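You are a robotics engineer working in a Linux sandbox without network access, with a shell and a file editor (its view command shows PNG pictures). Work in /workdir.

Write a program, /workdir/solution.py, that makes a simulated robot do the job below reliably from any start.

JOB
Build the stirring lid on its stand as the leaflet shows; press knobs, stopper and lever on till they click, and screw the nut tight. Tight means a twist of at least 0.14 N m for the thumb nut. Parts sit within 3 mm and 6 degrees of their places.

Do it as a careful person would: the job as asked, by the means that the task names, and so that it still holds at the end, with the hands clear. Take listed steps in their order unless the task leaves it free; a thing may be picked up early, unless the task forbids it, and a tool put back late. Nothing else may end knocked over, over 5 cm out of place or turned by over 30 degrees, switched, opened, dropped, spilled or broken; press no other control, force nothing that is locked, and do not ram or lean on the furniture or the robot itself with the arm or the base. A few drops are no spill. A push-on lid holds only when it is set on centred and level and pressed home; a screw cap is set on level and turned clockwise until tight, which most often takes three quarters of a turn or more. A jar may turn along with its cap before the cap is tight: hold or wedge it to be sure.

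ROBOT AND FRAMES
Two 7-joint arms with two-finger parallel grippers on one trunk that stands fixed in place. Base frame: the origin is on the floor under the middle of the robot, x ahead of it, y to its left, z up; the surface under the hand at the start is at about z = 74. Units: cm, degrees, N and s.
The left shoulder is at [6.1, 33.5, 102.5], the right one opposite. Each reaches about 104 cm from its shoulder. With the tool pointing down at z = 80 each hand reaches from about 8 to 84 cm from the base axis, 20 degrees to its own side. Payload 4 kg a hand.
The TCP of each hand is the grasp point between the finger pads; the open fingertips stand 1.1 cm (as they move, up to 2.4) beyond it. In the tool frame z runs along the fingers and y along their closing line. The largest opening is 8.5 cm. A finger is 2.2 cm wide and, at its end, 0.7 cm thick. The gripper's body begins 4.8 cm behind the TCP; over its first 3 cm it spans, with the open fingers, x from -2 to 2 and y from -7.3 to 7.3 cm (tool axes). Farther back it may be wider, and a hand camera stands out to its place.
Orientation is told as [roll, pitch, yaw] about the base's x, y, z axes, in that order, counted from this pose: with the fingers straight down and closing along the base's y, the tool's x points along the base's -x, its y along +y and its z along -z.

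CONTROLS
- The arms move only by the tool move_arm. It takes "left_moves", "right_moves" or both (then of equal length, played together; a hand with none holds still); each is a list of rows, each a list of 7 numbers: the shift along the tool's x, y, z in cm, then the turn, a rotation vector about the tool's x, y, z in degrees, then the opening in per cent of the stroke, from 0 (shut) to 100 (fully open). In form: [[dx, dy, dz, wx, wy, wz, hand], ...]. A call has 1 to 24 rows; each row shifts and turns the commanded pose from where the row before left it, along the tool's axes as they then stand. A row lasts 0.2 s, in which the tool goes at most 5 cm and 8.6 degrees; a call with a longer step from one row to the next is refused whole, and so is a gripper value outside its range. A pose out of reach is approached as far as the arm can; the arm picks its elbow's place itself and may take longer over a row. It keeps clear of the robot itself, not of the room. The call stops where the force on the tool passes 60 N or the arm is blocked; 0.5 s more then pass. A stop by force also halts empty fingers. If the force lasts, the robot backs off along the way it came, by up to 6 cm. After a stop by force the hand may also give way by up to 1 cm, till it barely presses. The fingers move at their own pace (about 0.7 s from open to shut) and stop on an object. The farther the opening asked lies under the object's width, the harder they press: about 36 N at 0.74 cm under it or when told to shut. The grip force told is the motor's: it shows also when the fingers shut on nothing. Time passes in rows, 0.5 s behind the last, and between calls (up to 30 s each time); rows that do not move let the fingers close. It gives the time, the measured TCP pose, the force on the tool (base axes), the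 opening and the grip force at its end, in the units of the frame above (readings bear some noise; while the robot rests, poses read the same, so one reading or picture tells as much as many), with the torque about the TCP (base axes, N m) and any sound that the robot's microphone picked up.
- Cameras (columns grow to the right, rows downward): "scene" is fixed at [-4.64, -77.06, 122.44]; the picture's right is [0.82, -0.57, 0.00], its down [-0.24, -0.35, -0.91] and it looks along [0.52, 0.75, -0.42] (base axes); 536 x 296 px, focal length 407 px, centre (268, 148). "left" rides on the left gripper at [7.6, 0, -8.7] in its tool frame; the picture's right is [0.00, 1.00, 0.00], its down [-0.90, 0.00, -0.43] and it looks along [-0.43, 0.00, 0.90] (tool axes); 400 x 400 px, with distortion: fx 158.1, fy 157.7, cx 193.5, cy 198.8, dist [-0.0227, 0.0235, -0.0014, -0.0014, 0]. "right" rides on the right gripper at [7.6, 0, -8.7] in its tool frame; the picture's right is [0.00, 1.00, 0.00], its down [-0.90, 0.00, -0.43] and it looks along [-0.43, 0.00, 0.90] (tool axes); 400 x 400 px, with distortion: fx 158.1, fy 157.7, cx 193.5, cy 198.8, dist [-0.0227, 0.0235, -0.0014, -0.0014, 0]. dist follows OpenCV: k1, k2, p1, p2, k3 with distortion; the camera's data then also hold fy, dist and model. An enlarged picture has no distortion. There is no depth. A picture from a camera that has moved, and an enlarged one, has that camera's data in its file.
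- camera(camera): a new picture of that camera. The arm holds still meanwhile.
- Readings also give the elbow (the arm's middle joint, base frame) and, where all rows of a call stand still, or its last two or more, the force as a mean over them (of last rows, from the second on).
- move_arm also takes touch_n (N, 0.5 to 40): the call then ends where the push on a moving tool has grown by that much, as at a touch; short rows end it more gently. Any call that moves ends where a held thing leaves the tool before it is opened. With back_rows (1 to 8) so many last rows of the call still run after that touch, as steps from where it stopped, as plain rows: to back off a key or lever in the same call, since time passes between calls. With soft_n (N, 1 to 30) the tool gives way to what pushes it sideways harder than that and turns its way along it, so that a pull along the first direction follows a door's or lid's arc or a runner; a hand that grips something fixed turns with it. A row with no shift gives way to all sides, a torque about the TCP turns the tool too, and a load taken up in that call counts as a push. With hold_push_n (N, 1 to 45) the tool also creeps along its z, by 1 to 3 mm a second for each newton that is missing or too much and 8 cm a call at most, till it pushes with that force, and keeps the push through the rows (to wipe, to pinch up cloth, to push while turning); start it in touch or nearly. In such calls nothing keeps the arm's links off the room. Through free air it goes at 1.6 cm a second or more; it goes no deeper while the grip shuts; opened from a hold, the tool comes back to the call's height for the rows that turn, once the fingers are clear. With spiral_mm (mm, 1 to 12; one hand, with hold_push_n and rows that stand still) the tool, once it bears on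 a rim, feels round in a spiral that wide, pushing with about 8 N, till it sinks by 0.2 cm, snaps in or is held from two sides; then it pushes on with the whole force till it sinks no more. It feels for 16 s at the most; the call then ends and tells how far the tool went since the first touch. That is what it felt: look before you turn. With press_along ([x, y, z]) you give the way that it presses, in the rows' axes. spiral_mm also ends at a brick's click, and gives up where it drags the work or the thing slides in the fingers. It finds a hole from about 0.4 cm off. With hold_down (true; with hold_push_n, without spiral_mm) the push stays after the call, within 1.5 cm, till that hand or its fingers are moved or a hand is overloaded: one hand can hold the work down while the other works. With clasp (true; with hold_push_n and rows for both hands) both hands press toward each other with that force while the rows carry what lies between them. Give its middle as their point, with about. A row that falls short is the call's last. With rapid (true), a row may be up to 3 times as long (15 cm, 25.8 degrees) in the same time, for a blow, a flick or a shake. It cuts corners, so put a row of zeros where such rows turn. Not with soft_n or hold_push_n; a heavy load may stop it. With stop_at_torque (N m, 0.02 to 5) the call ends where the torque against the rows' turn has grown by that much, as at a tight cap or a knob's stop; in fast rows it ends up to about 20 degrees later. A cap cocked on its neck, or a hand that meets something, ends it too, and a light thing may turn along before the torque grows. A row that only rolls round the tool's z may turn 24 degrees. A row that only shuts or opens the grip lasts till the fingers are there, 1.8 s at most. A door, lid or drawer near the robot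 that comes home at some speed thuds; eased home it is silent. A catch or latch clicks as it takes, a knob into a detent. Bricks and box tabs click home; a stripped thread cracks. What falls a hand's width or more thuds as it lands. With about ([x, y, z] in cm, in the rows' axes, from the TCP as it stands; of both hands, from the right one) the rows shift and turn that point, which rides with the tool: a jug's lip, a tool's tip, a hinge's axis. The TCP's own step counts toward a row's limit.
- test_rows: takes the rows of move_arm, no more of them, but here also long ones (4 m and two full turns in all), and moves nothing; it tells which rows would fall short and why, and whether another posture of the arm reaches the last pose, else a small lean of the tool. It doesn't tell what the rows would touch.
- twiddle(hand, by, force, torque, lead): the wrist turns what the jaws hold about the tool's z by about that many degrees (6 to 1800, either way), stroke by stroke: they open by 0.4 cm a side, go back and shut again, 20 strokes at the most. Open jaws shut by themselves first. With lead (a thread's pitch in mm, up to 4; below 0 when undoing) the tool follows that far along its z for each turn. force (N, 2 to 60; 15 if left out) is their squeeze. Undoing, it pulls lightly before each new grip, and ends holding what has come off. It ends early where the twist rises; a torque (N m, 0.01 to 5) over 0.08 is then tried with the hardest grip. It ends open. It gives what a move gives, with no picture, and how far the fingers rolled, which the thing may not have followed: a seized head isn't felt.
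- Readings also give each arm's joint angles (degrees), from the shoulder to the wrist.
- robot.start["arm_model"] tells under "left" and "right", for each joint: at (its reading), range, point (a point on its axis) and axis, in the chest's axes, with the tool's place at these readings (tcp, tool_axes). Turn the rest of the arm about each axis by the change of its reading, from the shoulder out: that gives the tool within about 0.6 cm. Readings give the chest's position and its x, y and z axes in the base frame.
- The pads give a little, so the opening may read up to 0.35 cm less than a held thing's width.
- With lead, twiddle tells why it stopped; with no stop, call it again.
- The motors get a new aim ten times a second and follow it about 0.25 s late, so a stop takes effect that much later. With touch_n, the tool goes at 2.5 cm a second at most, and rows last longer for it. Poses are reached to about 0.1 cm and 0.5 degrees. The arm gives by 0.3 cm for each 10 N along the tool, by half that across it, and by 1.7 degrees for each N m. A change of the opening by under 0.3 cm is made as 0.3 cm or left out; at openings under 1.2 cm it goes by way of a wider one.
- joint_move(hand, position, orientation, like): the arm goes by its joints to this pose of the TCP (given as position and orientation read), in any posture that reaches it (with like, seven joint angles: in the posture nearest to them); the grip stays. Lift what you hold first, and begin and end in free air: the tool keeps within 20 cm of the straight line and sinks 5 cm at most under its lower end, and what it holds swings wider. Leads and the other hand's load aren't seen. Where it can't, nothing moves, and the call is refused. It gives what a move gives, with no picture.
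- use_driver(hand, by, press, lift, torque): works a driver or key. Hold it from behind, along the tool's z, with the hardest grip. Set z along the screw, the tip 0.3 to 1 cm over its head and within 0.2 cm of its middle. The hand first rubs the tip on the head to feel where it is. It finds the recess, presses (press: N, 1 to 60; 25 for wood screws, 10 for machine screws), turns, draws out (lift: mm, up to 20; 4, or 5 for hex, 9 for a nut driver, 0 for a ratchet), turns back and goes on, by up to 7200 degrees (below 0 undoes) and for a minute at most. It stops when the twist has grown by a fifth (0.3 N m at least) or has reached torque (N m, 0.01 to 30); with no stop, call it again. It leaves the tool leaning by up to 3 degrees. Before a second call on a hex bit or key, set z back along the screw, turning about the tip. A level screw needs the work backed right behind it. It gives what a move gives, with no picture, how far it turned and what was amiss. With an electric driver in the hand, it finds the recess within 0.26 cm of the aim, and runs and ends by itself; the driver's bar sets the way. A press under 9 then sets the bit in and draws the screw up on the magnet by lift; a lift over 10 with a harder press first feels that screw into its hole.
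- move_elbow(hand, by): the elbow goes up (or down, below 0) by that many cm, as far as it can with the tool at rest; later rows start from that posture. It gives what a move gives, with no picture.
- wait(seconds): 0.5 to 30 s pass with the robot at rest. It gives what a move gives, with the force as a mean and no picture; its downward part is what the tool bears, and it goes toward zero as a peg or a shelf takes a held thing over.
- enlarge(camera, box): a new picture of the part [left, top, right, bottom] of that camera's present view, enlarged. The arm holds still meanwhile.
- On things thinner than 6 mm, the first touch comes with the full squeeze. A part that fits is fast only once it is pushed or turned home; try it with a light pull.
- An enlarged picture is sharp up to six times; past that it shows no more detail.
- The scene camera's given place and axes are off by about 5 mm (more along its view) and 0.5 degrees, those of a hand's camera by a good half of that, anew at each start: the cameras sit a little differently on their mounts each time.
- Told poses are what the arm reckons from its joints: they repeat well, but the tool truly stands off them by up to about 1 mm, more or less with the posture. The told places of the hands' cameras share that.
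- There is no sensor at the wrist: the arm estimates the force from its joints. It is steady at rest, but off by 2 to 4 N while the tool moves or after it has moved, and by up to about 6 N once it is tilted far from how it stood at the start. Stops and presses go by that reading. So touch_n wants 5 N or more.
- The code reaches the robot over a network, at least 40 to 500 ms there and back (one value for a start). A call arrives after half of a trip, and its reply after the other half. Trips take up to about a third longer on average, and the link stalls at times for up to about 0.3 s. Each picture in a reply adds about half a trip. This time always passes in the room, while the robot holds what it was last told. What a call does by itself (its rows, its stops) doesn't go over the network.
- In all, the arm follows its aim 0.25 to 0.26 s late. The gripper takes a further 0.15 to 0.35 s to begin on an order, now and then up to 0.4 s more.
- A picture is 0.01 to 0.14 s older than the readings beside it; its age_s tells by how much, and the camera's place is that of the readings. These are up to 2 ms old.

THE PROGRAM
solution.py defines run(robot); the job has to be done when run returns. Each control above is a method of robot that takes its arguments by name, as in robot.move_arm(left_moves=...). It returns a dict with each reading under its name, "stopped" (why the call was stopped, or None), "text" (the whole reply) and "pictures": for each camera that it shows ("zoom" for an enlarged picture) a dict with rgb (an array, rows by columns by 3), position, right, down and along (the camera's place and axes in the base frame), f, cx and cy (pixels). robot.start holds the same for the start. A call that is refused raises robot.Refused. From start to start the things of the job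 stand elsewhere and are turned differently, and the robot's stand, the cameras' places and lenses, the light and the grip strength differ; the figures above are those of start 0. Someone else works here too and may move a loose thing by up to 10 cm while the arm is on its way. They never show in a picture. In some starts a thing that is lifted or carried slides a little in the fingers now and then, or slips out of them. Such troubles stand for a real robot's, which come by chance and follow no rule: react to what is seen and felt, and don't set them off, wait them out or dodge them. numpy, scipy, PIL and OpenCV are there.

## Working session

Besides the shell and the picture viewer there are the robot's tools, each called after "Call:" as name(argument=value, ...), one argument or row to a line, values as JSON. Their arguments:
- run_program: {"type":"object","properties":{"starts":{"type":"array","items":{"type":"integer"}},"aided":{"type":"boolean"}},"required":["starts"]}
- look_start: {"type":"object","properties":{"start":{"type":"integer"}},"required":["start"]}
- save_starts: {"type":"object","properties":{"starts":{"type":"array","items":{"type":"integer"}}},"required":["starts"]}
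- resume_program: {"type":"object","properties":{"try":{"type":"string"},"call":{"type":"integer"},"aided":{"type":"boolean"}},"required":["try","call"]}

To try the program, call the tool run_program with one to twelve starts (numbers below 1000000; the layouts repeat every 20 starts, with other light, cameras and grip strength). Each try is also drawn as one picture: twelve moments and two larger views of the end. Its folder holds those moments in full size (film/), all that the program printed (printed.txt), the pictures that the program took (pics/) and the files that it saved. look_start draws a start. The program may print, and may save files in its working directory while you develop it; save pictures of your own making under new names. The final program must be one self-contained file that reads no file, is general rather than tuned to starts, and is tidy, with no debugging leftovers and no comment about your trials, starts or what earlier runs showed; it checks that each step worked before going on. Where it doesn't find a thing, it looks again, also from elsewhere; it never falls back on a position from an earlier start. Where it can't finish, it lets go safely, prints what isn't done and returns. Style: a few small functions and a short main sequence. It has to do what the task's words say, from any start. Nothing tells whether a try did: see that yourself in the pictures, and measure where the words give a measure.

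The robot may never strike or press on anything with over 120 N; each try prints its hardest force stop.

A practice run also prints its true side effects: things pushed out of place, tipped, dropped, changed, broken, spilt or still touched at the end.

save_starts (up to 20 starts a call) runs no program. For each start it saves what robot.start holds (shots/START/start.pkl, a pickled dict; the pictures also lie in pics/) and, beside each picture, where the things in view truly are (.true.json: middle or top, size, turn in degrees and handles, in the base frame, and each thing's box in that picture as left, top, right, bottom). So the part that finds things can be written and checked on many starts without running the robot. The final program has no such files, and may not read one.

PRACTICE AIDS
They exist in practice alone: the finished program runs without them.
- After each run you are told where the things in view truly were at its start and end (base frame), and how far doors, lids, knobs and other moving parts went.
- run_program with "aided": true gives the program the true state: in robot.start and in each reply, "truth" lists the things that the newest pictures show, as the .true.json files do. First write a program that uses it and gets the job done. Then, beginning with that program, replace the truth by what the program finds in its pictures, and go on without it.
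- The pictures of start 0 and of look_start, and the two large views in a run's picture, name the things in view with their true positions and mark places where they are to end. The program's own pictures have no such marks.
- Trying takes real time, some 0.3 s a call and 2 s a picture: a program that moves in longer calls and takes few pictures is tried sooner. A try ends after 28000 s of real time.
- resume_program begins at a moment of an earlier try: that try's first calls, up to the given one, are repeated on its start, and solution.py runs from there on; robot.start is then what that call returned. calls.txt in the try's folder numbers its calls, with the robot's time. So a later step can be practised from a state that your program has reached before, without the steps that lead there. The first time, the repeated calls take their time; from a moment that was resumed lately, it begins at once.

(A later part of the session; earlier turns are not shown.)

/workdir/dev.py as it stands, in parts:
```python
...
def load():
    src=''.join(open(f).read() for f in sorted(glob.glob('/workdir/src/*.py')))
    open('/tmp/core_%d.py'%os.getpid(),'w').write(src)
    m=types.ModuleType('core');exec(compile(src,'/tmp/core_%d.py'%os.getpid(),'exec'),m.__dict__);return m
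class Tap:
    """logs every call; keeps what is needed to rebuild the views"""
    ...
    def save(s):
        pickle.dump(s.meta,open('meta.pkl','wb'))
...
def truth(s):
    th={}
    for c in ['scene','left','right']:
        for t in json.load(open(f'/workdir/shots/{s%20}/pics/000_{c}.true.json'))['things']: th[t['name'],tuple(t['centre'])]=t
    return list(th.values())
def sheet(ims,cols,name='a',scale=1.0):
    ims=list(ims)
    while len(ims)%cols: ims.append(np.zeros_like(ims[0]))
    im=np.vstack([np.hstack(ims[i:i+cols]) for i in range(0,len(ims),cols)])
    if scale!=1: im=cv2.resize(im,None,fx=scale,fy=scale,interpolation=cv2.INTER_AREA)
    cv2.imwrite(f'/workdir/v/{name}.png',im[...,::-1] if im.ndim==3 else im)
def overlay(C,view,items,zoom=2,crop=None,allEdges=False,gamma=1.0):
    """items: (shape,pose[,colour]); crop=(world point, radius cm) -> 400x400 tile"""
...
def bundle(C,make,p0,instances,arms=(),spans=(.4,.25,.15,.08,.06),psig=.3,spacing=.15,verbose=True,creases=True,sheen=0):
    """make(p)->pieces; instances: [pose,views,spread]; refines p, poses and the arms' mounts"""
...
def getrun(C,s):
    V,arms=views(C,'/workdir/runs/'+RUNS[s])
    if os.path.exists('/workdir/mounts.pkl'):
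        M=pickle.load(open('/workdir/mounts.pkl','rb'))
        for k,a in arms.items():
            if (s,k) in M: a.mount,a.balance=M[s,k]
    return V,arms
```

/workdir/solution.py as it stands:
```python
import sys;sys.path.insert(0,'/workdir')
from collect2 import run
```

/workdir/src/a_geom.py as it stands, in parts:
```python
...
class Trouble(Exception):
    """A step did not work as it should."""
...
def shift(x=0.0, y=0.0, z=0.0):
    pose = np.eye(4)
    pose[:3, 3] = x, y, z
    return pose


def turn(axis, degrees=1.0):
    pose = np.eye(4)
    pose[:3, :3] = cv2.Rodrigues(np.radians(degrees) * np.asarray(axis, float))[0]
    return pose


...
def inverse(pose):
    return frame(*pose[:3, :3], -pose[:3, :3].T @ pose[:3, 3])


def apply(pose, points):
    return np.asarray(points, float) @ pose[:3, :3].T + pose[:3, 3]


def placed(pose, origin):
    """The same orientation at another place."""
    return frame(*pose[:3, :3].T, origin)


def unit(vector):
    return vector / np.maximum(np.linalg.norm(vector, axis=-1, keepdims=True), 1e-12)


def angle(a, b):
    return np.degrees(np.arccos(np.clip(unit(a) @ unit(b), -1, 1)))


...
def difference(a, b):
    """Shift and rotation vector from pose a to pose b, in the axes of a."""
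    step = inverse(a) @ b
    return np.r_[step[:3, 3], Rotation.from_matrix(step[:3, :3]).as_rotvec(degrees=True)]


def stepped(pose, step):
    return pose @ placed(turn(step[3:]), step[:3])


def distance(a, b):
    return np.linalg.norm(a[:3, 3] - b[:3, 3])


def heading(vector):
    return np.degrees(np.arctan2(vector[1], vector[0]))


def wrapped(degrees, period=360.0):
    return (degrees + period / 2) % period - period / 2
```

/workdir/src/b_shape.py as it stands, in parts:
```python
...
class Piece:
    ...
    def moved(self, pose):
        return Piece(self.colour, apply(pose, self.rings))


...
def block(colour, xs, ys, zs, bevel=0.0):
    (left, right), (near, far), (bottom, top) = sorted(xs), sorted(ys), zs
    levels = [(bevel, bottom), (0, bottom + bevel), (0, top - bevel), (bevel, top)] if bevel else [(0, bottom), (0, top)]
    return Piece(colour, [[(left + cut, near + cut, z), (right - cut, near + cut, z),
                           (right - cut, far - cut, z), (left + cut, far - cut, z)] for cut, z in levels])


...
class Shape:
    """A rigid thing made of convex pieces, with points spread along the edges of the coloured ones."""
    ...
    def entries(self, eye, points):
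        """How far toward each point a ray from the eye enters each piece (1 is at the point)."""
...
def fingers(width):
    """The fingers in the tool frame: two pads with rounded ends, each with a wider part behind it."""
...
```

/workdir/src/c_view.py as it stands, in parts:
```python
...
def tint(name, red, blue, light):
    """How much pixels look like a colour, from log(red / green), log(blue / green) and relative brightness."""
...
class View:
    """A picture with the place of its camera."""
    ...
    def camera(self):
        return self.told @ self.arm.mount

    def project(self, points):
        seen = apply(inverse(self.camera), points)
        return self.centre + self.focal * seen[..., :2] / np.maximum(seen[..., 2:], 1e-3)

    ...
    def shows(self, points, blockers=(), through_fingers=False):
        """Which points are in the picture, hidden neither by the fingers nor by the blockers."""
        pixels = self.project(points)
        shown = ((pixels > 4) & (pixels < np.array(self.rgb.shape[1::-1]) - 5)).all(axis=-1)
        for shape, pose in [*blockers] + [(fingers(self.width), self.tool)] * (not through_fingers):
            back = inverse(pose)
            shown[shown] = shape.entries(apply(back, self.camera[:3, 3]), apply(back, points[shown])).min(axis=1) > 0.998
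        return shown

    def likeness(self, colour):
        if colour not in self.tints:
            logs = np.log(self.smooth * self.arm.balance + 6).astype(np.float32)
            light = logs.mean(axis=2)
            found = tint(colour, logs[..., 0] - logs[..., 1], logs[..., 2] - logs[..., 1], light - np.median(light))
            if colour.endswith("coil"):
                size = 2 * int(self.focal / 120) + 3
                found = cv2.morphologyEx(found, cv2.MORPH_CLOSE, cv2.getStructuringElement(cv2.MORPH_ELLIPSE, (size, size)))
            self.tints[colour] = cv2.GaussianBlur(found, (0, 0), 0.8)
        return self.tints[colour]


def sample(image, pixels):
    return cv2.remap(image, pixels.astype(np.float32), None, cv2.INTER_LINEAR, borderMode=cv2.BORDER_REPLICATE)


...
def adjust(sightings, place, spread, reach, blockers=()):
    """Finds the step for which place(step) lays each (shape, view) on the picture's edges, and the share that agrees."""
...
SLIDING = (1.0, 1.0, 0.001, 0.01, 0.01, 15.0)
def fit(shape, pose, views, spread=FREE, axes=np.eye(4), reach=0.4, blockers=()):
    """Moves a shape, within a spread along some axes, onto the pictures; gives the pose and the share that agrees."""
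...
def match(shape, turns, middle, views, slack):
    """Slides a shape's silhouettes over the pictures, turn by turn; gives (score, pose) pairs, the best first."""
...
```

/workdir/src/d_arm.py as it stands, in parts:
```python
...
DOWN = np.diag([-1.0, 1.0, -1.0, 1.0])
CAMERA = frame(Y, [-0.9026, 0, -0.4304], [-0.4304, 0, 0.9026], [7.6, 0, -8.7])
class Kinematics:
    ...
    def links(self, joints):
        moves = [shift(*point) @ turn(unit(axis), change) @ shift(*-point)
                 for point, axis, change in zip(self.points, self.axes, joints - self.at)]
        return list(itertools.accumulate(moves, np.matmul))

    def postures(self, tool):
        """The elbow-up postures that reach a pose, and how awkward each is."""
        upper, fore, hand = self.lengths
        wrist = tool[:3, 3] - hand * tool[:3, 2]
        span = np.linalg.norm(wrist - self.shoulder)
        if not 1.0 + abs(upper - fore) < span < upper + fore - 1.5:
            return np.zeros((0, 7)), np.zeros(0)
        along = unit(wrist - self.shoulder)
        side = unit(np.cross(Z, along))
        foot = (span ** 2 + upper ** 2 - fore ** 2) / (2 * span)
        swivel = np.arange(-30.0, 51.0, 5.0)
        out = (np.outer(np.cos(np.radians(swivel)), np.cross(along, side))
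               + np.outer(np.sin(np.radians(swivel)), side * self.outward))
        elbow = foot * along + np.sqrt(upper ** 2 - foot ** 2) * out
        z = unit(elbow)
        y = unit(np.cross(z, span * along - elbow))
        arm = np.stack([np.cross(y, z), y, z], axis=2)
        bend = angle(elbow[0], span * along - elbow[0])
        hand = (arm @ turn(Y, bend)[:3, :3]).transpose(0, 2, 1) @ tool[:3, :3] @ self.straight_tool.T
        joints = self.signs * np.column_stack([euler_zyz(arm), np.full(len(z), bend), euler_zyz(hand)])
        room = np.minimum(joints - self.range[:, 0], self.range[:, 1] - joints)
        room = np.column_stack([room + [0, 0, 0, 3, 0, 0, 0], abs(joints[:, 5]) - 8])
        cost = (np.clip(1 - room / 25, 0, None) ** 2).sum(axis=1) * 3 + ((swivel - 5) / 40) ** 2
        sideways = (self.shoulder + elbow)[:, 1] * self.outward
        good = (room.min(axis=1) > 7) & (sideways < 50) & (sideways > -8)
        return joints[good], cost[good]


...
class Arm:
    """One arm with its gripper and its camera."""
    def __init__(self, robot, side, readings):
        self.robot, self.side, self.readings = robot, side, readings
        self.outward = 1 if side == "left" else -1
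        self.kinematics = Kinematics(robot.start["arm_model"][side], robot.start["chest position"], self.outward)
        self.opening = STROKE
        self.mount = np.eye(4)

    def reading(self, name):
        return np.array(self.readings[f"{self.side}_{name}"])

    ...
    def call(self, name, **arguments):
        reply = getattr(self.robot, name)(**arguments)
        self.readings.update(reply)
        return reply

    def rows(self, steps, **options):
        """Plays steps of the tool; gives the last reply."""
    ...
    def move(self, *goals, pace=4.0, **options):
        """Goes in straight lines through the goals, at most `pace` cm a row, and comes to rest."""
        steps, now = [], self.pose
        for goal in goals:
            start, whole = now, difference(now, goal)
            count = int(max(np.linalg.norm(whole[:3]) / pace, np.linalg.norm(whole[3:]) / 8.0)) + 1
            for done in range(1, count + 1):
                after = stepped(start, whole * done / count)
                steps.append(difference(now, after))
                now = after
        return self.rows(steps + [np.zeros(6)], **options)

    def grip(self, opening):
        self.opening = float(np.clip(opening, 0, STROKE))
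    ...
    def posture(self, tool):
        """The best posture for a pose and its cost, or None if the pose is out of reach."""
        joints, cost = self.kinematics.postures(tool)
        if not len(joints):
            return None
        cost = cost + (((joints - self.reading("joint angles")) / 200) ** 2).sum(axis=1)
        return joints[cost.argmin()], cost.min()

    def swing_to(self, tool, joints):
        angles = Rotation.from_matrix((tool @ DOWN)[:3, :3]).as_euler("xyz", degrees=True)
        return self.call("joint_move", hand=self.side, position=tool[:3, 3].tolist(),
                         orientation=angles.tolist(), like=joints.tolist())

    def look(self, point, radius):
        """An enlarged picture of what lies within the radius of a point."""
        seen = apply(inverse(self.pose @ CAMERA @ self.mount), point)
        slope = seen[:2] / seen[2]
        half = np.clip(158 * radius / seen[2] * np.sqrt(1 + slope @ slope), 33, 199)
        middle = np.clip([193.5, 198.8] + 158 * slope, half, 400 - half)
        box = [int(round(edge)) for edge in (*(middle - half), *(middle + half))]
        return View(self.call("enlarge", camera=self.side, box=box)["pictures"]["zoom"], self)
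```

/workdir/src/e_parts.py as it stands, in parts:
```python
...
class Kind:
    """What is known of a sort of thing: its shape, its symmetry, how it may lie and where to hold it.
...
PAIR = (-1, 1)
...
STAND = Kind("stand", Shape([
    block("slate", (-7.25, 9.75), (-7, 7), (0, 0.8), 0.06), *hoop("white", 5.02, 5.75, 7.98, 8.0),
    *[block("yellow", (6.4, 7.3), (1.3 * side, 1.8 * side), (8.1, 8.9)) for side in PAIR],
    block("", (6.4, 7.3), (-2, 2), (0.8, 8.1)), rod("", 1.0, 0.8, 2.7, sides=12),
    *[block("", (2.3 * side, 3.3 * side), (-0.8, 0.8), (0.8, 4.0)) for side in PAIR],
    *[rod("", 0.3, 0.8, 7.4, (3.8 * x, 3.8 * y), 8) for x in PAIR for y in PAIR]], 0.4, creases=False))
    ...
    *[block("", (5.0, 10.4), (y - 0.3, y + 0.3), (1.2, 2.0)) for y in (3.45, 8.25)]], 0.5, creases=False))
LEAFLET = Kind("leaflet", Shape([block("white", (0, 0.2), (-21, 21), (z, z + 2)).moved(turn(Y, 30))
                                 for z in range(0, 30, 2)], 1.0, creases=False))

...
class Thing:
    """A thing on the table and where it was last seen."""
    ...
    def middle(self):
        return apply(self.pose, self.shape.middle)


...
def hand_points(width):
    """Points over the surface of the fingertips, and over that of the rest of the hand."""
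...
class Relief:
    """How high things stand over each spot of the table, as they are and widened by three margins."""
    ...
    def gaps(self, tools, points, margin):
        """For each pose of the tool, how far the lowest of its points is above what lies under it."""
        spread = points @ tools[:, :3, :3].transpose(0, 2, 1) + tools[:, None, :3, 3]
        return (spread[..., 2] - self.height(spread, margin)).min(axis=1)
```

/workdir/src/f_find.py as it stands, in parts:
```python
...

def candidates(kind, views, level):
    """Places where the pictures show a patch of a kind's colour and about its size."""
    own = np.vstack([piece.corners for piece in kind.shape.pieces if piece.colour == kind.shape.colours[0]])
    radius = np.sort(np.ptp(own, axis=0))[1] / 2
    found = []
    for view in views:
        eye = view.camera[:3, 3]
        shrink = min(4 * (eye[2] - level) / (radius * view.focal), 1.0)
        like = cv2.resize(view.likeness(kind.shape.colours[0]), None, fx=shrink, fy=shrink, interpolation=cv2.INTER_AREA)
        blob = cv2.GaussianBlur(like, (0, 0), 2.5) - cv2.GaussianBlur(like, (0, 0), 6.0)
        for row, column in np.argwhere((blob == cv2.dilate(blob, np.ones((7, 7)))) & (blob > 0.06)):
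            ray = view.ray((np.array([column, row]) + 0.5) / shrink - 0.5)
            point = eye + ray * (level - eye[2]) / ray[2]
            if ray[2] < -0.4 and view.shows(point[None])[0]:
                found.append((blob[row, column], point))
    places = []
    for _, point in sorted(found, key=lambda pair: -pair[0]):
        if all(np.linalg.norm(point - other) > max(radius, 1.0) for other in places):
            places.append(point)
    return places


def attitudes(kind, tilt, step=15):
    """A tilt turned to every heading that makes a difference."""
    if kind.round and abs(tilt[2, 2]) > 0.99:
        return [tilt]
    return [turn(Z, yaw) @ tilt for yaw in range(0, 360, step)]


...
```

View /workdir/v/a.png

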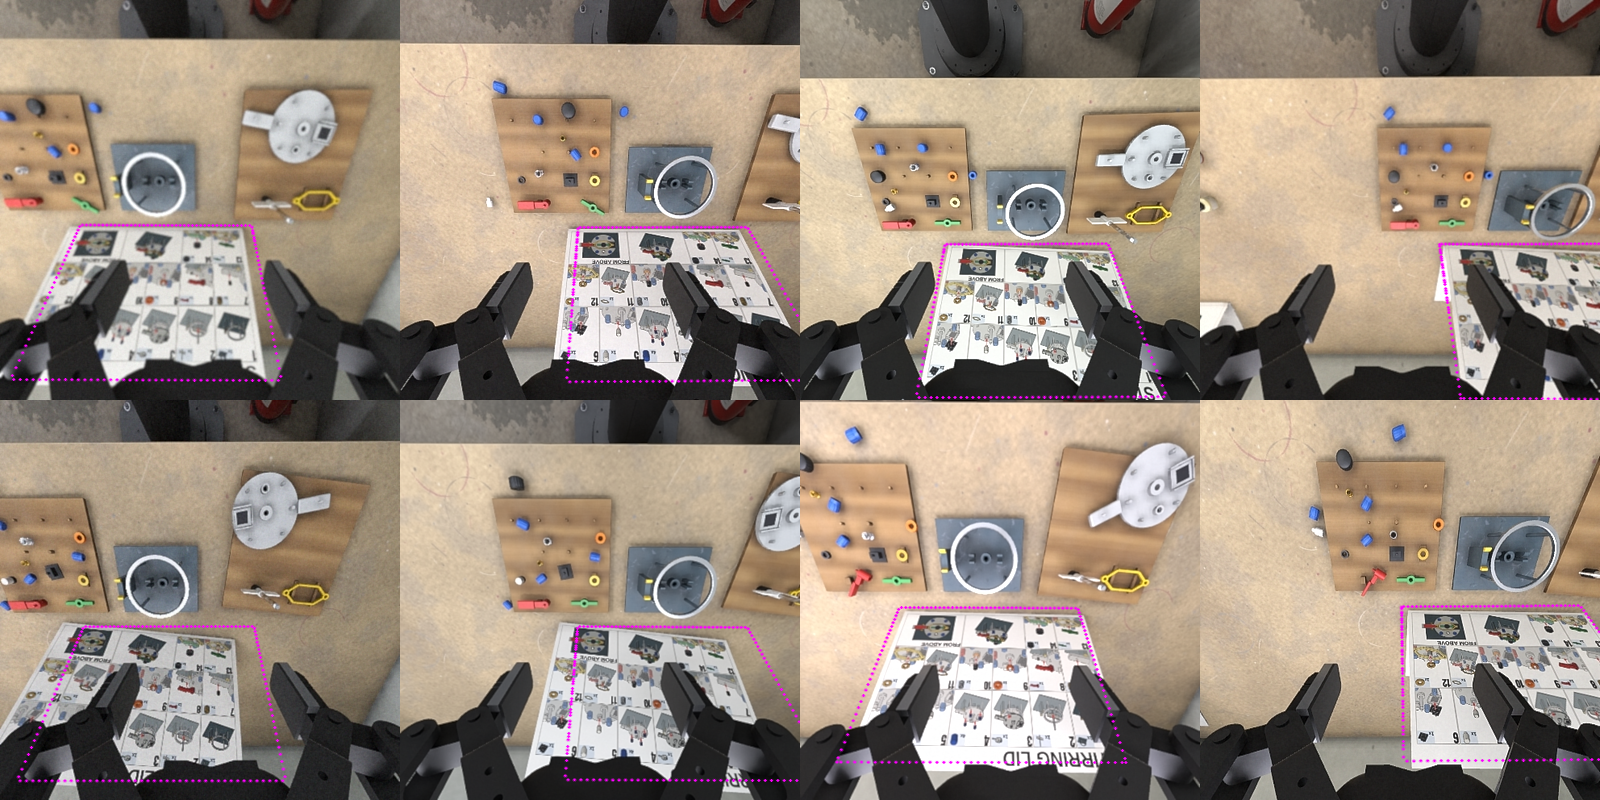

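```bash
cd /workdir && cat > t3.py <<'E'
import dev,numpy as np,time,itertools
C=dev.load();np.set_printoptions(precision=2,suppress=True,linewidth=170)
ims=[]
inst=[];SS=[]
def make(p): return [C.block('white',(0,.3),(-p[0],p[0]),(0,p[1])).moved(C.turn(C.Y,p[2]))]
Sh=C.Shape(make([21,30,30]),1.0,False)
for s in (0,2,4,7,11,13,14,16):
    V,arms=dev.getrun(C,s)
    w=[t for t in dev.truth(s) if t['name']=='thrust washer'][0]['centre'];S=np.array([w[0]+.5,w[1]+16.72,74]);SS.append(S)
    vs=[v for v in V if v.tag=='over']
    t0=time.time()
    r=[C.fit(Sh,C.shift(*(S+[11.5,dy,0]))@C.turn(C.Z,yaw),vs,(3,3,.001,.01,.01,8),reach=2.0) for dy in(-3,0,3) for yaw in(-6,0,6)]
    T,sh=max(r,key=lambda a:a[1]);print(s,sh,time.time()-t0,np.array([a[1] for a in r]))
    inst.append([T,vs+[v for v in V if v.tag=='stand'],(2,2,.001,.01,.01,3)])
p=dev.bundle(C,make,[21,30,30],inst,spans=(1.5,1,.6,.4,.3),psig=3,spacing=1,creases=False)
Sh=C.Shape(make(p),1.0,False)
for i,S in zip(inst,SS):
    print(i[0][:3,3]-S,C.heading(i[0][:3,0]))
    ims+=[dev.overlay(C,i[1][0],[(Sh,i[0])],1)]
dev.sheet(ims,4)
E
python3 t3.py
```

```text
0 0.5816405329768455 0.5928404331207275 [0.58 0.58 0.58 0.58 0.58 0.35 0.35 0.35 0.35]
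2 0.8300463970453461 0.462108850479126 [0.6  0.6  0.83 0.82 0.82 0.82 0.82 0.5  0.5 ]
4 0.539196914286261 0.5160894393920898 [0.32 0.32 0.54 0.54 0.54 0.54 0.54 0.35 0.37]
7 0.5705046721814218 0.4266383647918701 [0.57 0.3  0.31 0.31 0.28 0.31 0.31 0.3  0.28]
11 0.5392839139831468 0.4607408046722412 [0.54 0.38 0.39 0.38 0.4  0.39 0.39 0.38 0.42]
13 0.8160011253540964 0.4236752986907959 [0.47 0.54 0.57 0.64 0.6  0.82 0.78 0.78 0.78]
14 0.5847690772208816 0.3643789291381836 [0.58 0.58 0.38 0.25 0.38 0.36 0.24 0.36 0.3 ]
16 0.5772599486286029 0.4288465976715088 [0.39 0.39 0.57 0.57 0.57 0.57 0.57 0.58 0.41]
inliers 0.98 rms 0.91 p [21.3, 30.364, 28.741]
[11.65 -2.19  0.  ] -0.19763051485888794
[12.27  1.25  0.  ] -2.873349590867517
[12.75 -0.49  0.  ] 2.1172534471658198
[12.3  -4.23  0.  ] -6.402142020924028
[10.54 -5.71  0.  ] -2.8576392425938404
[11.05  3.22  0.  ] 1.7219631871840355
[11.66 -5.97  0.  ] 5.2423300742154995
[12.41  1.61  0.  ] -1.1705303139971357
```

View /workdir/v/a.png

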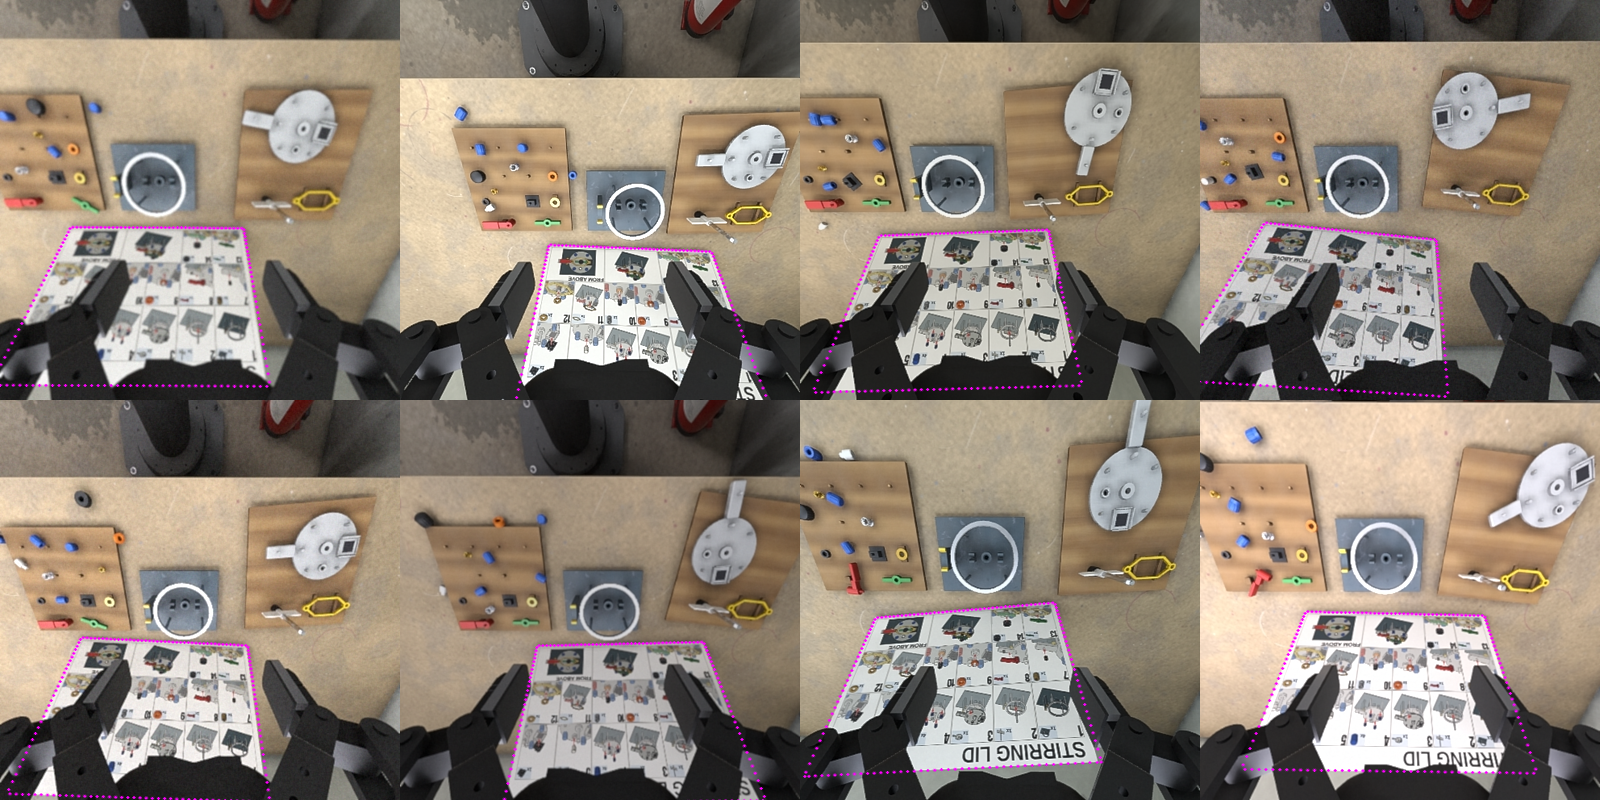

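```bash
cd /workdir && python3 - <<'E'
import re
def sub(f,a,b):
    s=open(f).read();assert s.count(a)==1,(f,a,s.count(a));open(f,'w').write(s.replace(a,b))
sub('src/e_parts.py','''LEAFLET = Kind("leaflet", Shape([block("white", (0, 0.2), (-21, 21), (z, z + 2)).moved(turn(Y, 30))
                                 for z in range(0, 30, 2)], 1.0, creases=False))''',
'''LEAFLET = Kind("leaflet", Shape([block("white", (0, 0.3), (-21.3, 21.3), (z, z + 2)).moved(turn(Y, 29))
                                 for z in range(0, 34, 2)], 1.5, creases=False))''')
sub('src/c_view.py','''        for shape, pose in [*blockers] + [(fingers(self.width), self.tool)] * (not through_fingers):
            back = inverse(pose)
            shown[shown] = shape.entries(apply(back, self.camera[:3, 3]), apply(back, points[shown])).min(axis=1) > 0.998
        return shown
''','''        eye = self.camera[:3, 3]
        rays = unit(points - eye)
        for shape, pose in [*blockers] + [(fingers(self.width), self.tool)] * (not through_fingers):
            near = shown & (np.linalg.norm(np.cross(rays, apply(pose, shape.middle) - eye), axis=1) < shape.radius)
            if near.any():
                back = inverse(pose)
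                shown[near] = shape.entries(apply(back, eye), apply(back, points[near])).min(axis=1) > 0.998
        return shown
''')
sub('src/c_view.py','''            logs = np.log(self.smooth * self.arm.balance + 6).astype(np.float32)
            light = logs.mean(axis=2)
            found = tint(colour, logs[..., 0] - logs[..., 1], logs[..., 2] - logs[..., 1], light - np.median(light))''',
'''            self.tints = dict(list(self.tints.items())[-2:])
            red, green, blue = cv2.split(cv2.log(self.smooth * np.float32(self.arm.balance) + 6))
            light = (red + green + blue) / 3
            found = tint(colour, red - green, blue - green, light - np.median(light[::4, ::4]))''')
sub('src/d_arm.py','''        self.mount = np.eye(4)

''','''        self.mount, self.balance = np.eye(4), np.ones(3)
        self.held, self.hold = None, None

''')
sub('src/d_arm.py','''                now = after
        return self.rows(steps + [np.zeros(6)], **options)
''','''                now = after
            steps.append(np.zeros(6))
        return self.rows(steps, **options)
''')
sub('src/d_arm.py','''        """Goes in straight lines through the goals, at most `pace` cm a row, and comes to rest."""''',
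'''        """Goes in straight lines, at most `pace` cm a row, and comes to rest at each goal."""''')
sub('src/d_arm.py','''        return list(itertools.accumulate(moves, np.matmul))
''','''        return list(itertools.accumulate(moves, np.matmul))

    def pose(self, joints):
        return self.links(joints)[-1] @ self.tool
''')
sub('src/d_arm.py','''        box = [int(round(edge)) for edge in (*(middle - half), *(middle + half))]
        return View(self.call("enlarge", camera=self.side, box=box)["pictures"]["zoom"], self)
''','''        return View(self.picture(*(middle - half), *(middle + half)), self)

    def panorama(self):
        """One sharp picture of all that lies ahead of the fingers, put together from enlarged ones."""
        whole, focal, centre = np.zeros((800, 1160, 3), np.uint8), 495.0, np.array([580.0, 600.0])
        for left, top in itertools.product((0, 128, 256), (0, 128)):
            tile = self.picture(left, top, left + 136, top + 136)
            zoom = focal / tile["f"]
            onto = np.column_stack([zoom * np.eye(2), centre - zoom * np.array([tile["cx"], tile["cy"]])])
            cv2.warpAffine(tile["rgb"], onto, whole.shape[1::-1], whole, borderMode=cv2.BORDER_TRANSPARENT)
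        return View({**tile, "rgb": whole, "f": focal, "cx": centre[0], "cy": centre[1]}, self)

    def picture(self, *box):
        return self.call("enlarge", camera=self.side, box=[int(round(edge)) for edge in box])["pictures"]["zoom"]
''')
E
cat > src/g_move.py <<'E'


# ------------------------------------------------------------------------------------ moving about

TOOL_TURNS = np.array([turn(Z, yaw) @ turn(Y, pitch) @ DOWN for yaw in range(0, 360, 15) for pitch in (0, -15, 15, -30, 30)])


class Bench:
    """The two arms, and what is known of the things on the table."""

    def __init__(self, robot):
        readings = dict(robot.start)
        self.arms = [Arm(robot, side, readings) for side in ("left", "right")]
        self.table, self.unseen = 74.0, 15.0
        self.things, self.reliefs = [], {}

    def all(self, kind):
        return [thing for thing in self.things if thing.kind is kind]

    def one(self, kind):
        return self.all(kind)[0]

    def around(self, *without):
        return [thing for thing in self.things if thing.pose is not None and thing not in without]

    def blockers(self, *without):
        held = [(arm.held.shape, arm.pose @ arm.hold) for arm in self.arms if arm.held and arm.held not in without]
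        return [(thing.shape, thing.pose) for thing in self.around(*without)] + held

    def relief(self, *without):
        """The heights of all but some things; until the parts are known, room is kept for the tallest."""
        things = self.around(*without)
        key = (self.table + self.unseen, *[thing.pose.tobytes() for thing in things])
        if key not in self.reliefs:
            self.reliefs = {key: Relief(things, key[0])}
        return self.reliefs[key]

    def headroom(self, arm, tools):
        """How far the hand and its load stay over everything, at each of some poses."""
        points = [*hand_points(round(arm.width, 1))]
        if arm.held:
            points.append(apply(arm.hold, arm.held.shape.corners[::3]))
        return self.relief().gaps(np.asarray(tools), np.vstack(points), Relief.LOOSE)


def raised(pose, height):
    return shift(z=height) @ pose


def park(bench, arm):
    home = shift(28, 44 if arm.side == "left" else -50, bench.table + 44) @ DOWN
    if distance(arm.pose, home) > 3:
        go(bench, arm, home)


def travel(bench, arm, goal):
    """Brings a hand to a pose, with the other one out of the way."""
    for other in bench.arms:
        if other is not arm:
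            park(bench, other)
    go(bench, arm, goal)


def go(bench, arm, goal):
    """Rises as far as the way needs, crosses over, and comes straight down on the goal."""
    now, final = arm.pose, arm.posture(goal)
    if final is None:
        raise Trouble("a pose is out of reach")
    nearby = abs(final[0] - arm.reading("joint angles")).max() < 35
    for top in min(now[2, 3], goal[2, 3]) + np.arange(0, 45, 2.0):
        up, over = (raised(pose, max(top - pose[2, 3], 0)) for pose in (now, goal))
        if (cross_straight if nearby else cross_by_joints)(bench, arm, up, over, goal):
            break
    else:
        raise Trouble("no clear way for the hand")
    miss = difference(arm.pose, goal)
    if np.linalg.norm(miss[:3]) > 0.5 or np.linalg.norm(miss[3:]) > 3:
        arm.shunned.append(goal)
        raise Trouble("the hand fell short of a pose")


def cross_straight(bench, arm, up, over, goal):
    way = difference(up, over)
    if bench.headroom(arm, [stepped(up, way * share) for share in np.linspace(0, 1, 30)]).min() < 1.0:
        return False
    arm.move(*[up] * (distance(arm.pose, up) > 0.2), *[over] * (distance(over, goal) > 0.2), goal)
    return True


def cross_by_joints(bench, arm, up, over, goal):
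    last = arm.posture(over)
    if last is None or bench.headroom(arm, [up, over]).min() < 2.0:
        return False
    first = arm.kinematics.follow(arm.reading("joint angles"), up)
    if bench.headroom(arm, [arm.kinematics.pose(joints) for joints in np.linspace(first, last[0], 60)]).min() < 2.0:
        return False
    if distance(arm.pose, up) > 0.2:
        arm.move(up)
    first = arm.reading("joint angles")
    for joints in np.linspace(first, last[0], int(abs(last[0] - first).max() / 50) + 2)[1:-1]:
        arm.swing_to(arm.kinematics.pose(joints), joints)
    arm.swing_to(over, last[0])
    if distance(arm.pose, goal) > 0.2:
        arm.move(goal)
    return True


def viewpoint(bench, arm, target, direction, span, yaw=None):
    """The handiest clear pose in which the camera looks at a target from a direction, or None."""
    direction = unit(np.array(direction, float))
    sights = -direction @ TOOL_TURNS[:, :3, :3]
    ahead, aside = np.degrees([np.arctan2(-sights[:, 0], sights[:, 2]), np.arcsin(sights[:, 1])])
    options = []
    for tool in TOOL_TURNS[(ahead > -10) & (ahead < 27) & (abs(aside) < 35)]:
        turning = np.linalg.norm(difference(arm.pose, tool)[3:]) if yaw is None else abs(wrapped(heading(-tool[:3, 0]) - yaw))
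        for extra in (0, 3, 6, 10):
            pose = placed(tool, target + (span + extra) * direction - tool[:3, :3] @ CAMERA[:3, 3])
            options.append((turning / 50 + angle(tool[:3, 2], -Z) / 25 + extra / 3, pose))
    best = np.inf, None
    for cost, pose in sorted(options, key=lambda option: option[0]):
        posture = cost < best[0] and bench.headroom(arm, [pose])[0] > 1.5 and arm.posture(pose)
        if posture and cost + posture[1] < best[0]:
            best = cost + posture[1], pose
    return best[1]


def look_from(bench, arm, target, radius, directions, span):
    """Pictures of a target from those of the directions that the hand can take."""
    views = []
    for direction in directions:
        pose = viewpoint(bench, arm, target, direction, span)
        if pose is not None:
            travel(bench, arm, pose)
            views.append(arm.look(target, radius))
    return views
E
python3 - <<'E'
def sub(f,a,b):
    s=open(f).read();assert s.count(a)==1,(f,a,s.count(a));open(f,'w').write(s.replace(a,b))
import os;os.chdir('/workdir')
sub('src/d_arm.py','''    def postures(self, tool):''','''    def follow(self, joints, tool):
        """The posture that an arm comes to when it goes from some joint angles straight to a pose."""
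        for _ in range(4):
            now = self.pose(joints)
            rates = np.column_stack([difference(now, self.pose(joints + way)) for way in np.eye(7)])
            joints = joints + np.linalg.lstsq(rates, difference(now, tool), rcond=0.01)[0]
        return joints

    def postures(self, tool):''')
sub('src/d_arm.py','''        self.held, self.hold = None, None
''','''        self.held, self.hold = None, None
        self.shunned = []
''')
sub('src/d_arm.py','''        if not len(joints):
            return None
''','''        if not len(joints) or any(distance(tool, pose) < 4 and abs(tool - pose)[:3, :3].max() < 0.3 for pose in self.shunned):
            return None
''')
E
cat > src/h_survey.py <<'E'


# --------------------------------------------------------------------------------------- surveying

def camera_over(bench, x, y, height):
    return shift(x, y, bench.table + height) @ shift(*-(DOWN @ CAMERA)[:3, 3]) @ DOWN


def find_fixture(bench, kind, views, turns):
    """Finds the stand or a board, flat on the table, among all patches of its colour."""
    height = kind.shape.middle[2]
    found = [(np.eye(4), 0.0)]
    for point in candidates(kind, views, bench.table + 1.0, bench.blockers())[:4]:
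        seeing = [view for view in views if view.shows(point[None], through_fingers=True)[0]]
        for _, pose in match(kind.shape, turns, np.r_[point[:2], bench.table + height], seeing[:1], 4.0)[:6]:
            pose = raised(pose, bench.table - pose[2, 3])
            found.append(fit(kind.shape, pose, seeing, np.multiply(SLIDING, 2), reach=1.5, blockers=bench.blockers()))
    pose, share = max(found, key=lambda pair: pair[1])
    if share > 0.4:
        bench.things.append(Thing(kind, pose))
    return share > 0.4


def find_leaflet(bench, views):
    behind = shift(*bench.one(STAND).pose[:3, 3]) @ shift(11.5)
    tries = [fit(LEAFLET.shape, behind @ shift(y=aside) @ turn(Z, yaw), views, (3, 3, 0.001, 0.01, 0.01, 8), reach=2.0)
             for aside in (-6, -3, 0, 3, 6) for yaw in (-5, 5)]
    bench.things = [thing for thing in bench.things if thing.kind is not LEAFLET]
    bench.things.append(Thing(LEAFLET, max(tries, key=lambda pair: pair[1])[0]))


def find_stand(bench):
    for arm, x, y in zip(bench.arms * 2, (40, 40, 32, 32), (8, -5, 22, -20)):
        travel(bench, arm, camera_over(bench, x, y, 45))
        view = arm.panorama()
        if find_fixture(bench, STAND, [view], attitudes(STAND, np.eye(4))):
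            return find_leaflet(bench, [view])
    raise Trouble("the stand is not to be seen")


def calibrate(bench, arm):
    """Finds how a camera sits on its hand, and its colour cast, from pictures of the stand and of the fingers."""
    stand = bench.one(STAND)
    target, views, tips = apply(stand.pose, [0, 0, 4]), [], []
    for yaw, lean in ((-60, (0, 0)), (0, (-0.55, 0)), (0, (0, 0.5)), (0, (0, -0.5)), (70, (0.1, 0)), (130, (0, 0.2))):
        pose = viewpoint(bench, arm, target, (*lean, 1), 25, yaw * arm.outward)
        if pose is not None:
            travel(bench, arm, pose)
            views.append(arm.look(target, 12))
    travel(bench, arm, camera_over(bench, target[0] - 10, target[1] - 45 * (arm.outward < 0), 28) @ turn(Z, 100 * arm.outward))
    tips = [arm.look(apply(arm.pose, [1, 4.5 * side, 0]), 1) for side in PAIR]
    plate = apply(stand.pose, [[(x, y, 0.8) for x in np.linspace(-6, 9, 12) for y in (-6.2, 6.2)]])
    colour = np.median(np.hstack([sample(view.smooth, view.project(plate)) for view in views])[0], axis=0)
    arm.balance = np.array([0.92, 1.0, 1.065]) * colour[1] / colour
    for extra, rise, reach in (([], 0.01, 0.6), (tips, 0.01, 0.2)):
        mount, pose = arm.mount, stand.pose

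        def place(step):
            arm.mount = stepped(mount, step[:6])
            return [stepped(pose, step[6:])] * len(views) + [view.tool for view in extra]

        sightings = [(STAND.shape, view) for view in views] + [(fingers(view.width), view) for view in extra]
        step, share = adjust(sightings, place, (0.25, 0.25, 0.4, 0.3, 0.3, 0.3, 1, 1, rise, 0.01, 0.01, 5), reach)
        for view in views:
            view.tints.clear()
        stand.pose = place(step)[0]
    return share


def overlook(bench, offsets, height):
    """Panoramas from places given as offsets from the stand."""
    views, (x, y) = [], bench.one(STAND).pose[:2, 3]
    for ahead, aside in offsets:
        pose = camera_over(bench, x + ahead, y + aside, height)
        for arm in sorted(bench.arms, key=lambda arm: -arm.outward * aside):
            if arm.posture(pose) and bench.headroom(arm, [pose])[0] > 1.5:
                travel(bench, arm, pose)
                views.append(arm.panorama())
                break
    return views
E
cat > dev_run.py <<'E'
import dev,numpy as np,os,pickle,time
C=dev.load();np.set_printoptions(precision=2,suppress=True,linewidth=200)
def run(robot):
    r=dev.Tap(robot);b=C.Bench(r)
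    try:
        r.tag='find';C.find_stand(b);print(b.one(C.STAND).pose[:3,3],C.heading(b.one(C.STAND).pose[:3,0]),file=r.log)
        V=[]
        for a in b.arms:
            r.tag='cal';print('cal',C.calibrate(b,a),a.balance,b.one(C.STAND).pose[:3,3],file=r.log)
            r.tag='pano';V+=C.overlook(b,[(-10,16*a.outward),(-10,32*a.outward)],30)
        pickle.dump(dict(views=[(v.rgb,v.told,v.focal,v.centre,v.tool,v.width,v.arm.side) for v in V],arms={a.side:(a.mount,a.balance) for a in b.arms},things=[(t.kind.name,t.pose) for t in b.things]),open('pano.pkl','wb'))
    finally: r.save()
E
sed -i 's/def candidates(kind, views, level):/def candidates(kind, views, level, blockers):/; s/view.shows(point\[None\])\[0\]:/view.shows(point[None], blockers)[0]:/' src/f_find.py
echo "import sys; sys.path.insert(0,'/workdir')
from dev_run import run" > solution.py; python3 -c "import dev_run"
```

```text
(no output)
```

Call:
run_program(
  starts=[0],
  aided=true,
)

```text
start 0: the program crashed; ended at 18 s after 6 calls; force stops 0; side effects: none; picture: runs/011_start0/film.png
truly, at the start (base frame, cm): stirring paddle middle [52.0, 27.0, 81.9], turned -90.0 degrees; pouring lid middle [37.8, 28.7, 76.6], turned -100.0 degrees; spout shutter middle [47.4, -17.9, 76.4], turned -90.0 degrees; short spring middle [39.4, -18.8, 75.8], turned -166.0 degrees; link frame middle [52.0, 37.8, 76.3], turned -90.0 degrees; shaft seal middle [41.9, -12.7, 75.6], turned -90.0 degrees; long spring middle [45.9, -24.2, 76.1], turned -135.0 degrees; thrust washer middle [47.4, -12.7, 76.1], turned -90.0 degrees; drive bar middle [53.4, -13.2, 75.7], turned -123.0 degrees; clamp knob middle [34.9, -7.1, 75.0], turned 96.0 degrees; clamp knob middle [42.4, -16.4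, 75.9], turned 35.0 degrees; clamp knob middle [36.4, -23.1, 76.2], turned -90.0 degrees; clamp knob middle [31.2, -29.6, 74.7], turned 162.0 degrees; vent stopper middle [52.4, -36.7, 74.7], turned -90.0 degrees; thumb lever middle [52.4, -26.0, 76.7], turned -90.0 degrees; thumb nut middle [34.9, -17.4, 76.0], turned -65.0 degrees
truly, at the end (base frame, cm): stirring paddle middle [52.0, 27.0, 81.9], turned -90.0 degrees; pouring lid middle [37.8, 28.7, 76.6], turned -100.0 degrees; spout shutter middle [47.4, -17.9, 76.4], turned -90.0 degrees; short spring middle [39.4, -18.8, 75.8], turned -166.0 degrees; link frame middle [52.0, 37.8, 76.3], turned -90.0 degrees; shaft seal middle [41.9, -12.7, 75.6], turned -90.0 degrees; long spring middle [45.9, -24.2, 76.1], turned -135.0 degrees; thrust washer middle [47.4, -12.7, 76.1], turned -90.0 degrees; drive bar middle [53.4, -13.2, 75.7], turned -123.0 degrees; clamp knob middle [34.9, -7.1, 75.0], turned 96.0 degrees; clamp knob middle [42.4, -16.4, 75.9], turned 35.0 degrees; clamp knob middle [36.4, -23.1, 76.2], turned -90.0 degrees; clamp knob middle [31.2, -29.6, 74.7], turned 162.0 degrees; vent stopper middle [52.4, -36.7, 74.7], turned -90.0 degrees; thumb lever middle [52.4, -26.0, 76.7], turned -90.0 degrees; thumb nut middle [34.9, -17.4, 76.0], turned -65.0 degrees
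Traceback (most recent call last):
  File "/workdir/dev_run.py", line 6, in run
    r.tag='find';C.find_stand(b);print(b.one(C.STAND).pose[:3,3],C.heading(b.one(C.STAND).pose[:3,0]),file=r.log)
                 ~~~~~~~~~~~~^^^
  File "/tmp/core_2605.py", line 994, in find_stand
    travel(bench, arm, camera_over(bench, x, y, 45))
    ~~~~~~^^^^^^^^^^^^^^^^^^^^^^^^^^^^^^^^^^^^^^^^^^
  File "/tmp/core_2605.py", line 886, in travel
    go(bench, arm, goal)
    ~~^^^^^^^^^^^^^^^^^^
  File "/tmp/core_2605.py", line 897, in go
    if (cross_straight if nearby else cross_by_joints)(bench, arm, up, over, goal):
       ~~~~~~~~~~~~~~~~~~~~~~~~~~~~~~~~~~~~~~~~~~~~~~~^^^^^^^^^^^^^^^^^^^^^^^^^^^^
  File "/tmp/core_2605.py", line 911, in cross_straight
    arm.move(*[up] * (distance(arm.pose, up) > 0.2), *[over] * (distance(over, goal) > 0.2), goal)
              ~~~~~^~~~~~~~~~~~~~~~~~~~~~~~~~~~~~~~
TypeError: can't multiply sequence by non-int of type 'numpy.bool'
```

```bash
cd /workdir && cat > ed.py <<'E'
import os;os.chdir('/workdir')
def sub(f,a,b):
    import glob
    f=glob.glob(f'src/{f}_*.py')[0] if len(f)==1 else f
    s=open(f).read();assert s.count(a)==1,(f,a,s.count(a));open(f,'w').write(s.replace(a,b))
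E
python3 - <<'E'
from ed import sub
sub('g','''    arm.move(*[up] * (distance(arm.pose, up) > 0.2), *[over] * (distance(over, goal) > 0.2), goal)
''','''    arm.move(*[corner for corner, end in ((up, arm.pose), (over, goal)) if distance(corner, end) > 0.2], goal)
''')
E
```

```text
(no output)
```

Call:
run_program(
  starts=[0],
  aided=true,
)

```text
start 0: the program crashed; ended at 105 s after 65 calls; force stops 0; side effects: none; picture: runs/012_start0/film.png
truly, at the start (base frame, cm): stirring paddle middle [52.0, 27.0, 81.9], turned -90.0 degrees; pouring lid middle [37.8, 28.7, 76.6], turned -100.0 degrees; spout shutter middle [47.4, -17.9, 76.4], turned -90.0 degrees; short spring middle [39.4, -18.8, 75.8], turned -166.0 degrees; link frame middle [52.0, 37.8, 76.3], turned -90.0 degrees; shaft seal middle [41.9, -12.7, 75.6], turned -90.0 degrees; long spring middle [45.9, -24.2, 76.1], turned -135.0 degrees; thrust washer middle [47.4, -12.7, 76.1], turned -90.0 degrees; drive bar middle [53.4, -13.2, 75.7], turned -123.0 degrees; clamp knob middle [34.9, -7.1, 75.0], turned 96.0 degrees; clamp knob middle [42.4, -16.4, 75.9], turned 35.0 degrees; clamp knob middle [36.4, -23.1, 76.2], turned -90.0 degrees; clamp knob middle [31.2, -29.6, 74.7], turned 162.0 degrees; vent stopper middle [52.4, -36.7, 74.7], turned -90.0 degrees; thumb lever middle [52.4, -26.0, 76.7], turned -90.0 degrees; thumb nut middle [34.9, -17.4, 76.0], turned -65.0 degrees
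truly, at the end (base frame, cm): stirring paddle middle [52.0, 27.0, 81.9], turned -90.0 degrees; pouring lid middle [37.8, 28.7, 76.6], turned -100.0 degrees; spout shutter middle [47.4, -17.9, 76.4], turned -90.0 degrees; short spring middle [39.4, -18.8, 75.8], turned -166.0 degrees; link frame middle [52.0, 37.8, 76.3], turned -90.0 degrees; shaft seal middle [41.9, -12.7, 75.6], turned -90.0 degrees; long spring middle [45.9, -24.2, 76.1], turned -135.0 degrees; thrust washer middle [47.4, -12.7, 76.1], turned -90.0 degrees; drive bar middle [53.4, -13.2, 75.7], turned -123.0 degrees; clamp knob middle [34.9, -7.1, 75.0], turned 96.0 degrees; clamp knob middle [42.4, -16.4, 75.9], turned 35.0 degrees; clamp knob middle [36.4, -23.1, 76.2], turned -90.0 degrees; clamp knob middle [31.2, -29.6, 74.7], turned 162.0 degrees; vent stopper middle [52.4, -36.7, 74.7], turned -90.0 degrees; thumb lever middle [52.4, -26.0, 76.7], turned -90.0 degrees; thumb nut middle [34.9, -17.4, 76.0], turned -65.0 degrees
Traceback (most recent call last):
  File "/workdir/dev_run.py", line 9, in run
    r.tag='cal';print('cal',C.calibrate(b,a),a.balance,b.one(C.STAND).pose[:3,3],file=r.log)
                            ~~~~~~~~~~~^^^^^
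  File "/tmp/core_2640.py", line 1008, in calibrate
    travel(bench, arm, pose)
    ~~~~~~^^^^^^^^^^^^^^^^^^
  File "/tmp/core_2640.py", line 886, in travel
    go(bench, arm, goal)
    ~~^^^^^^^^^^^^^^^^^^
  File "/tmp/core_2640.py", line 900, in go
    raise Trouble("no clear way for the hand")
core.Trouble: no clear way for the hand
```

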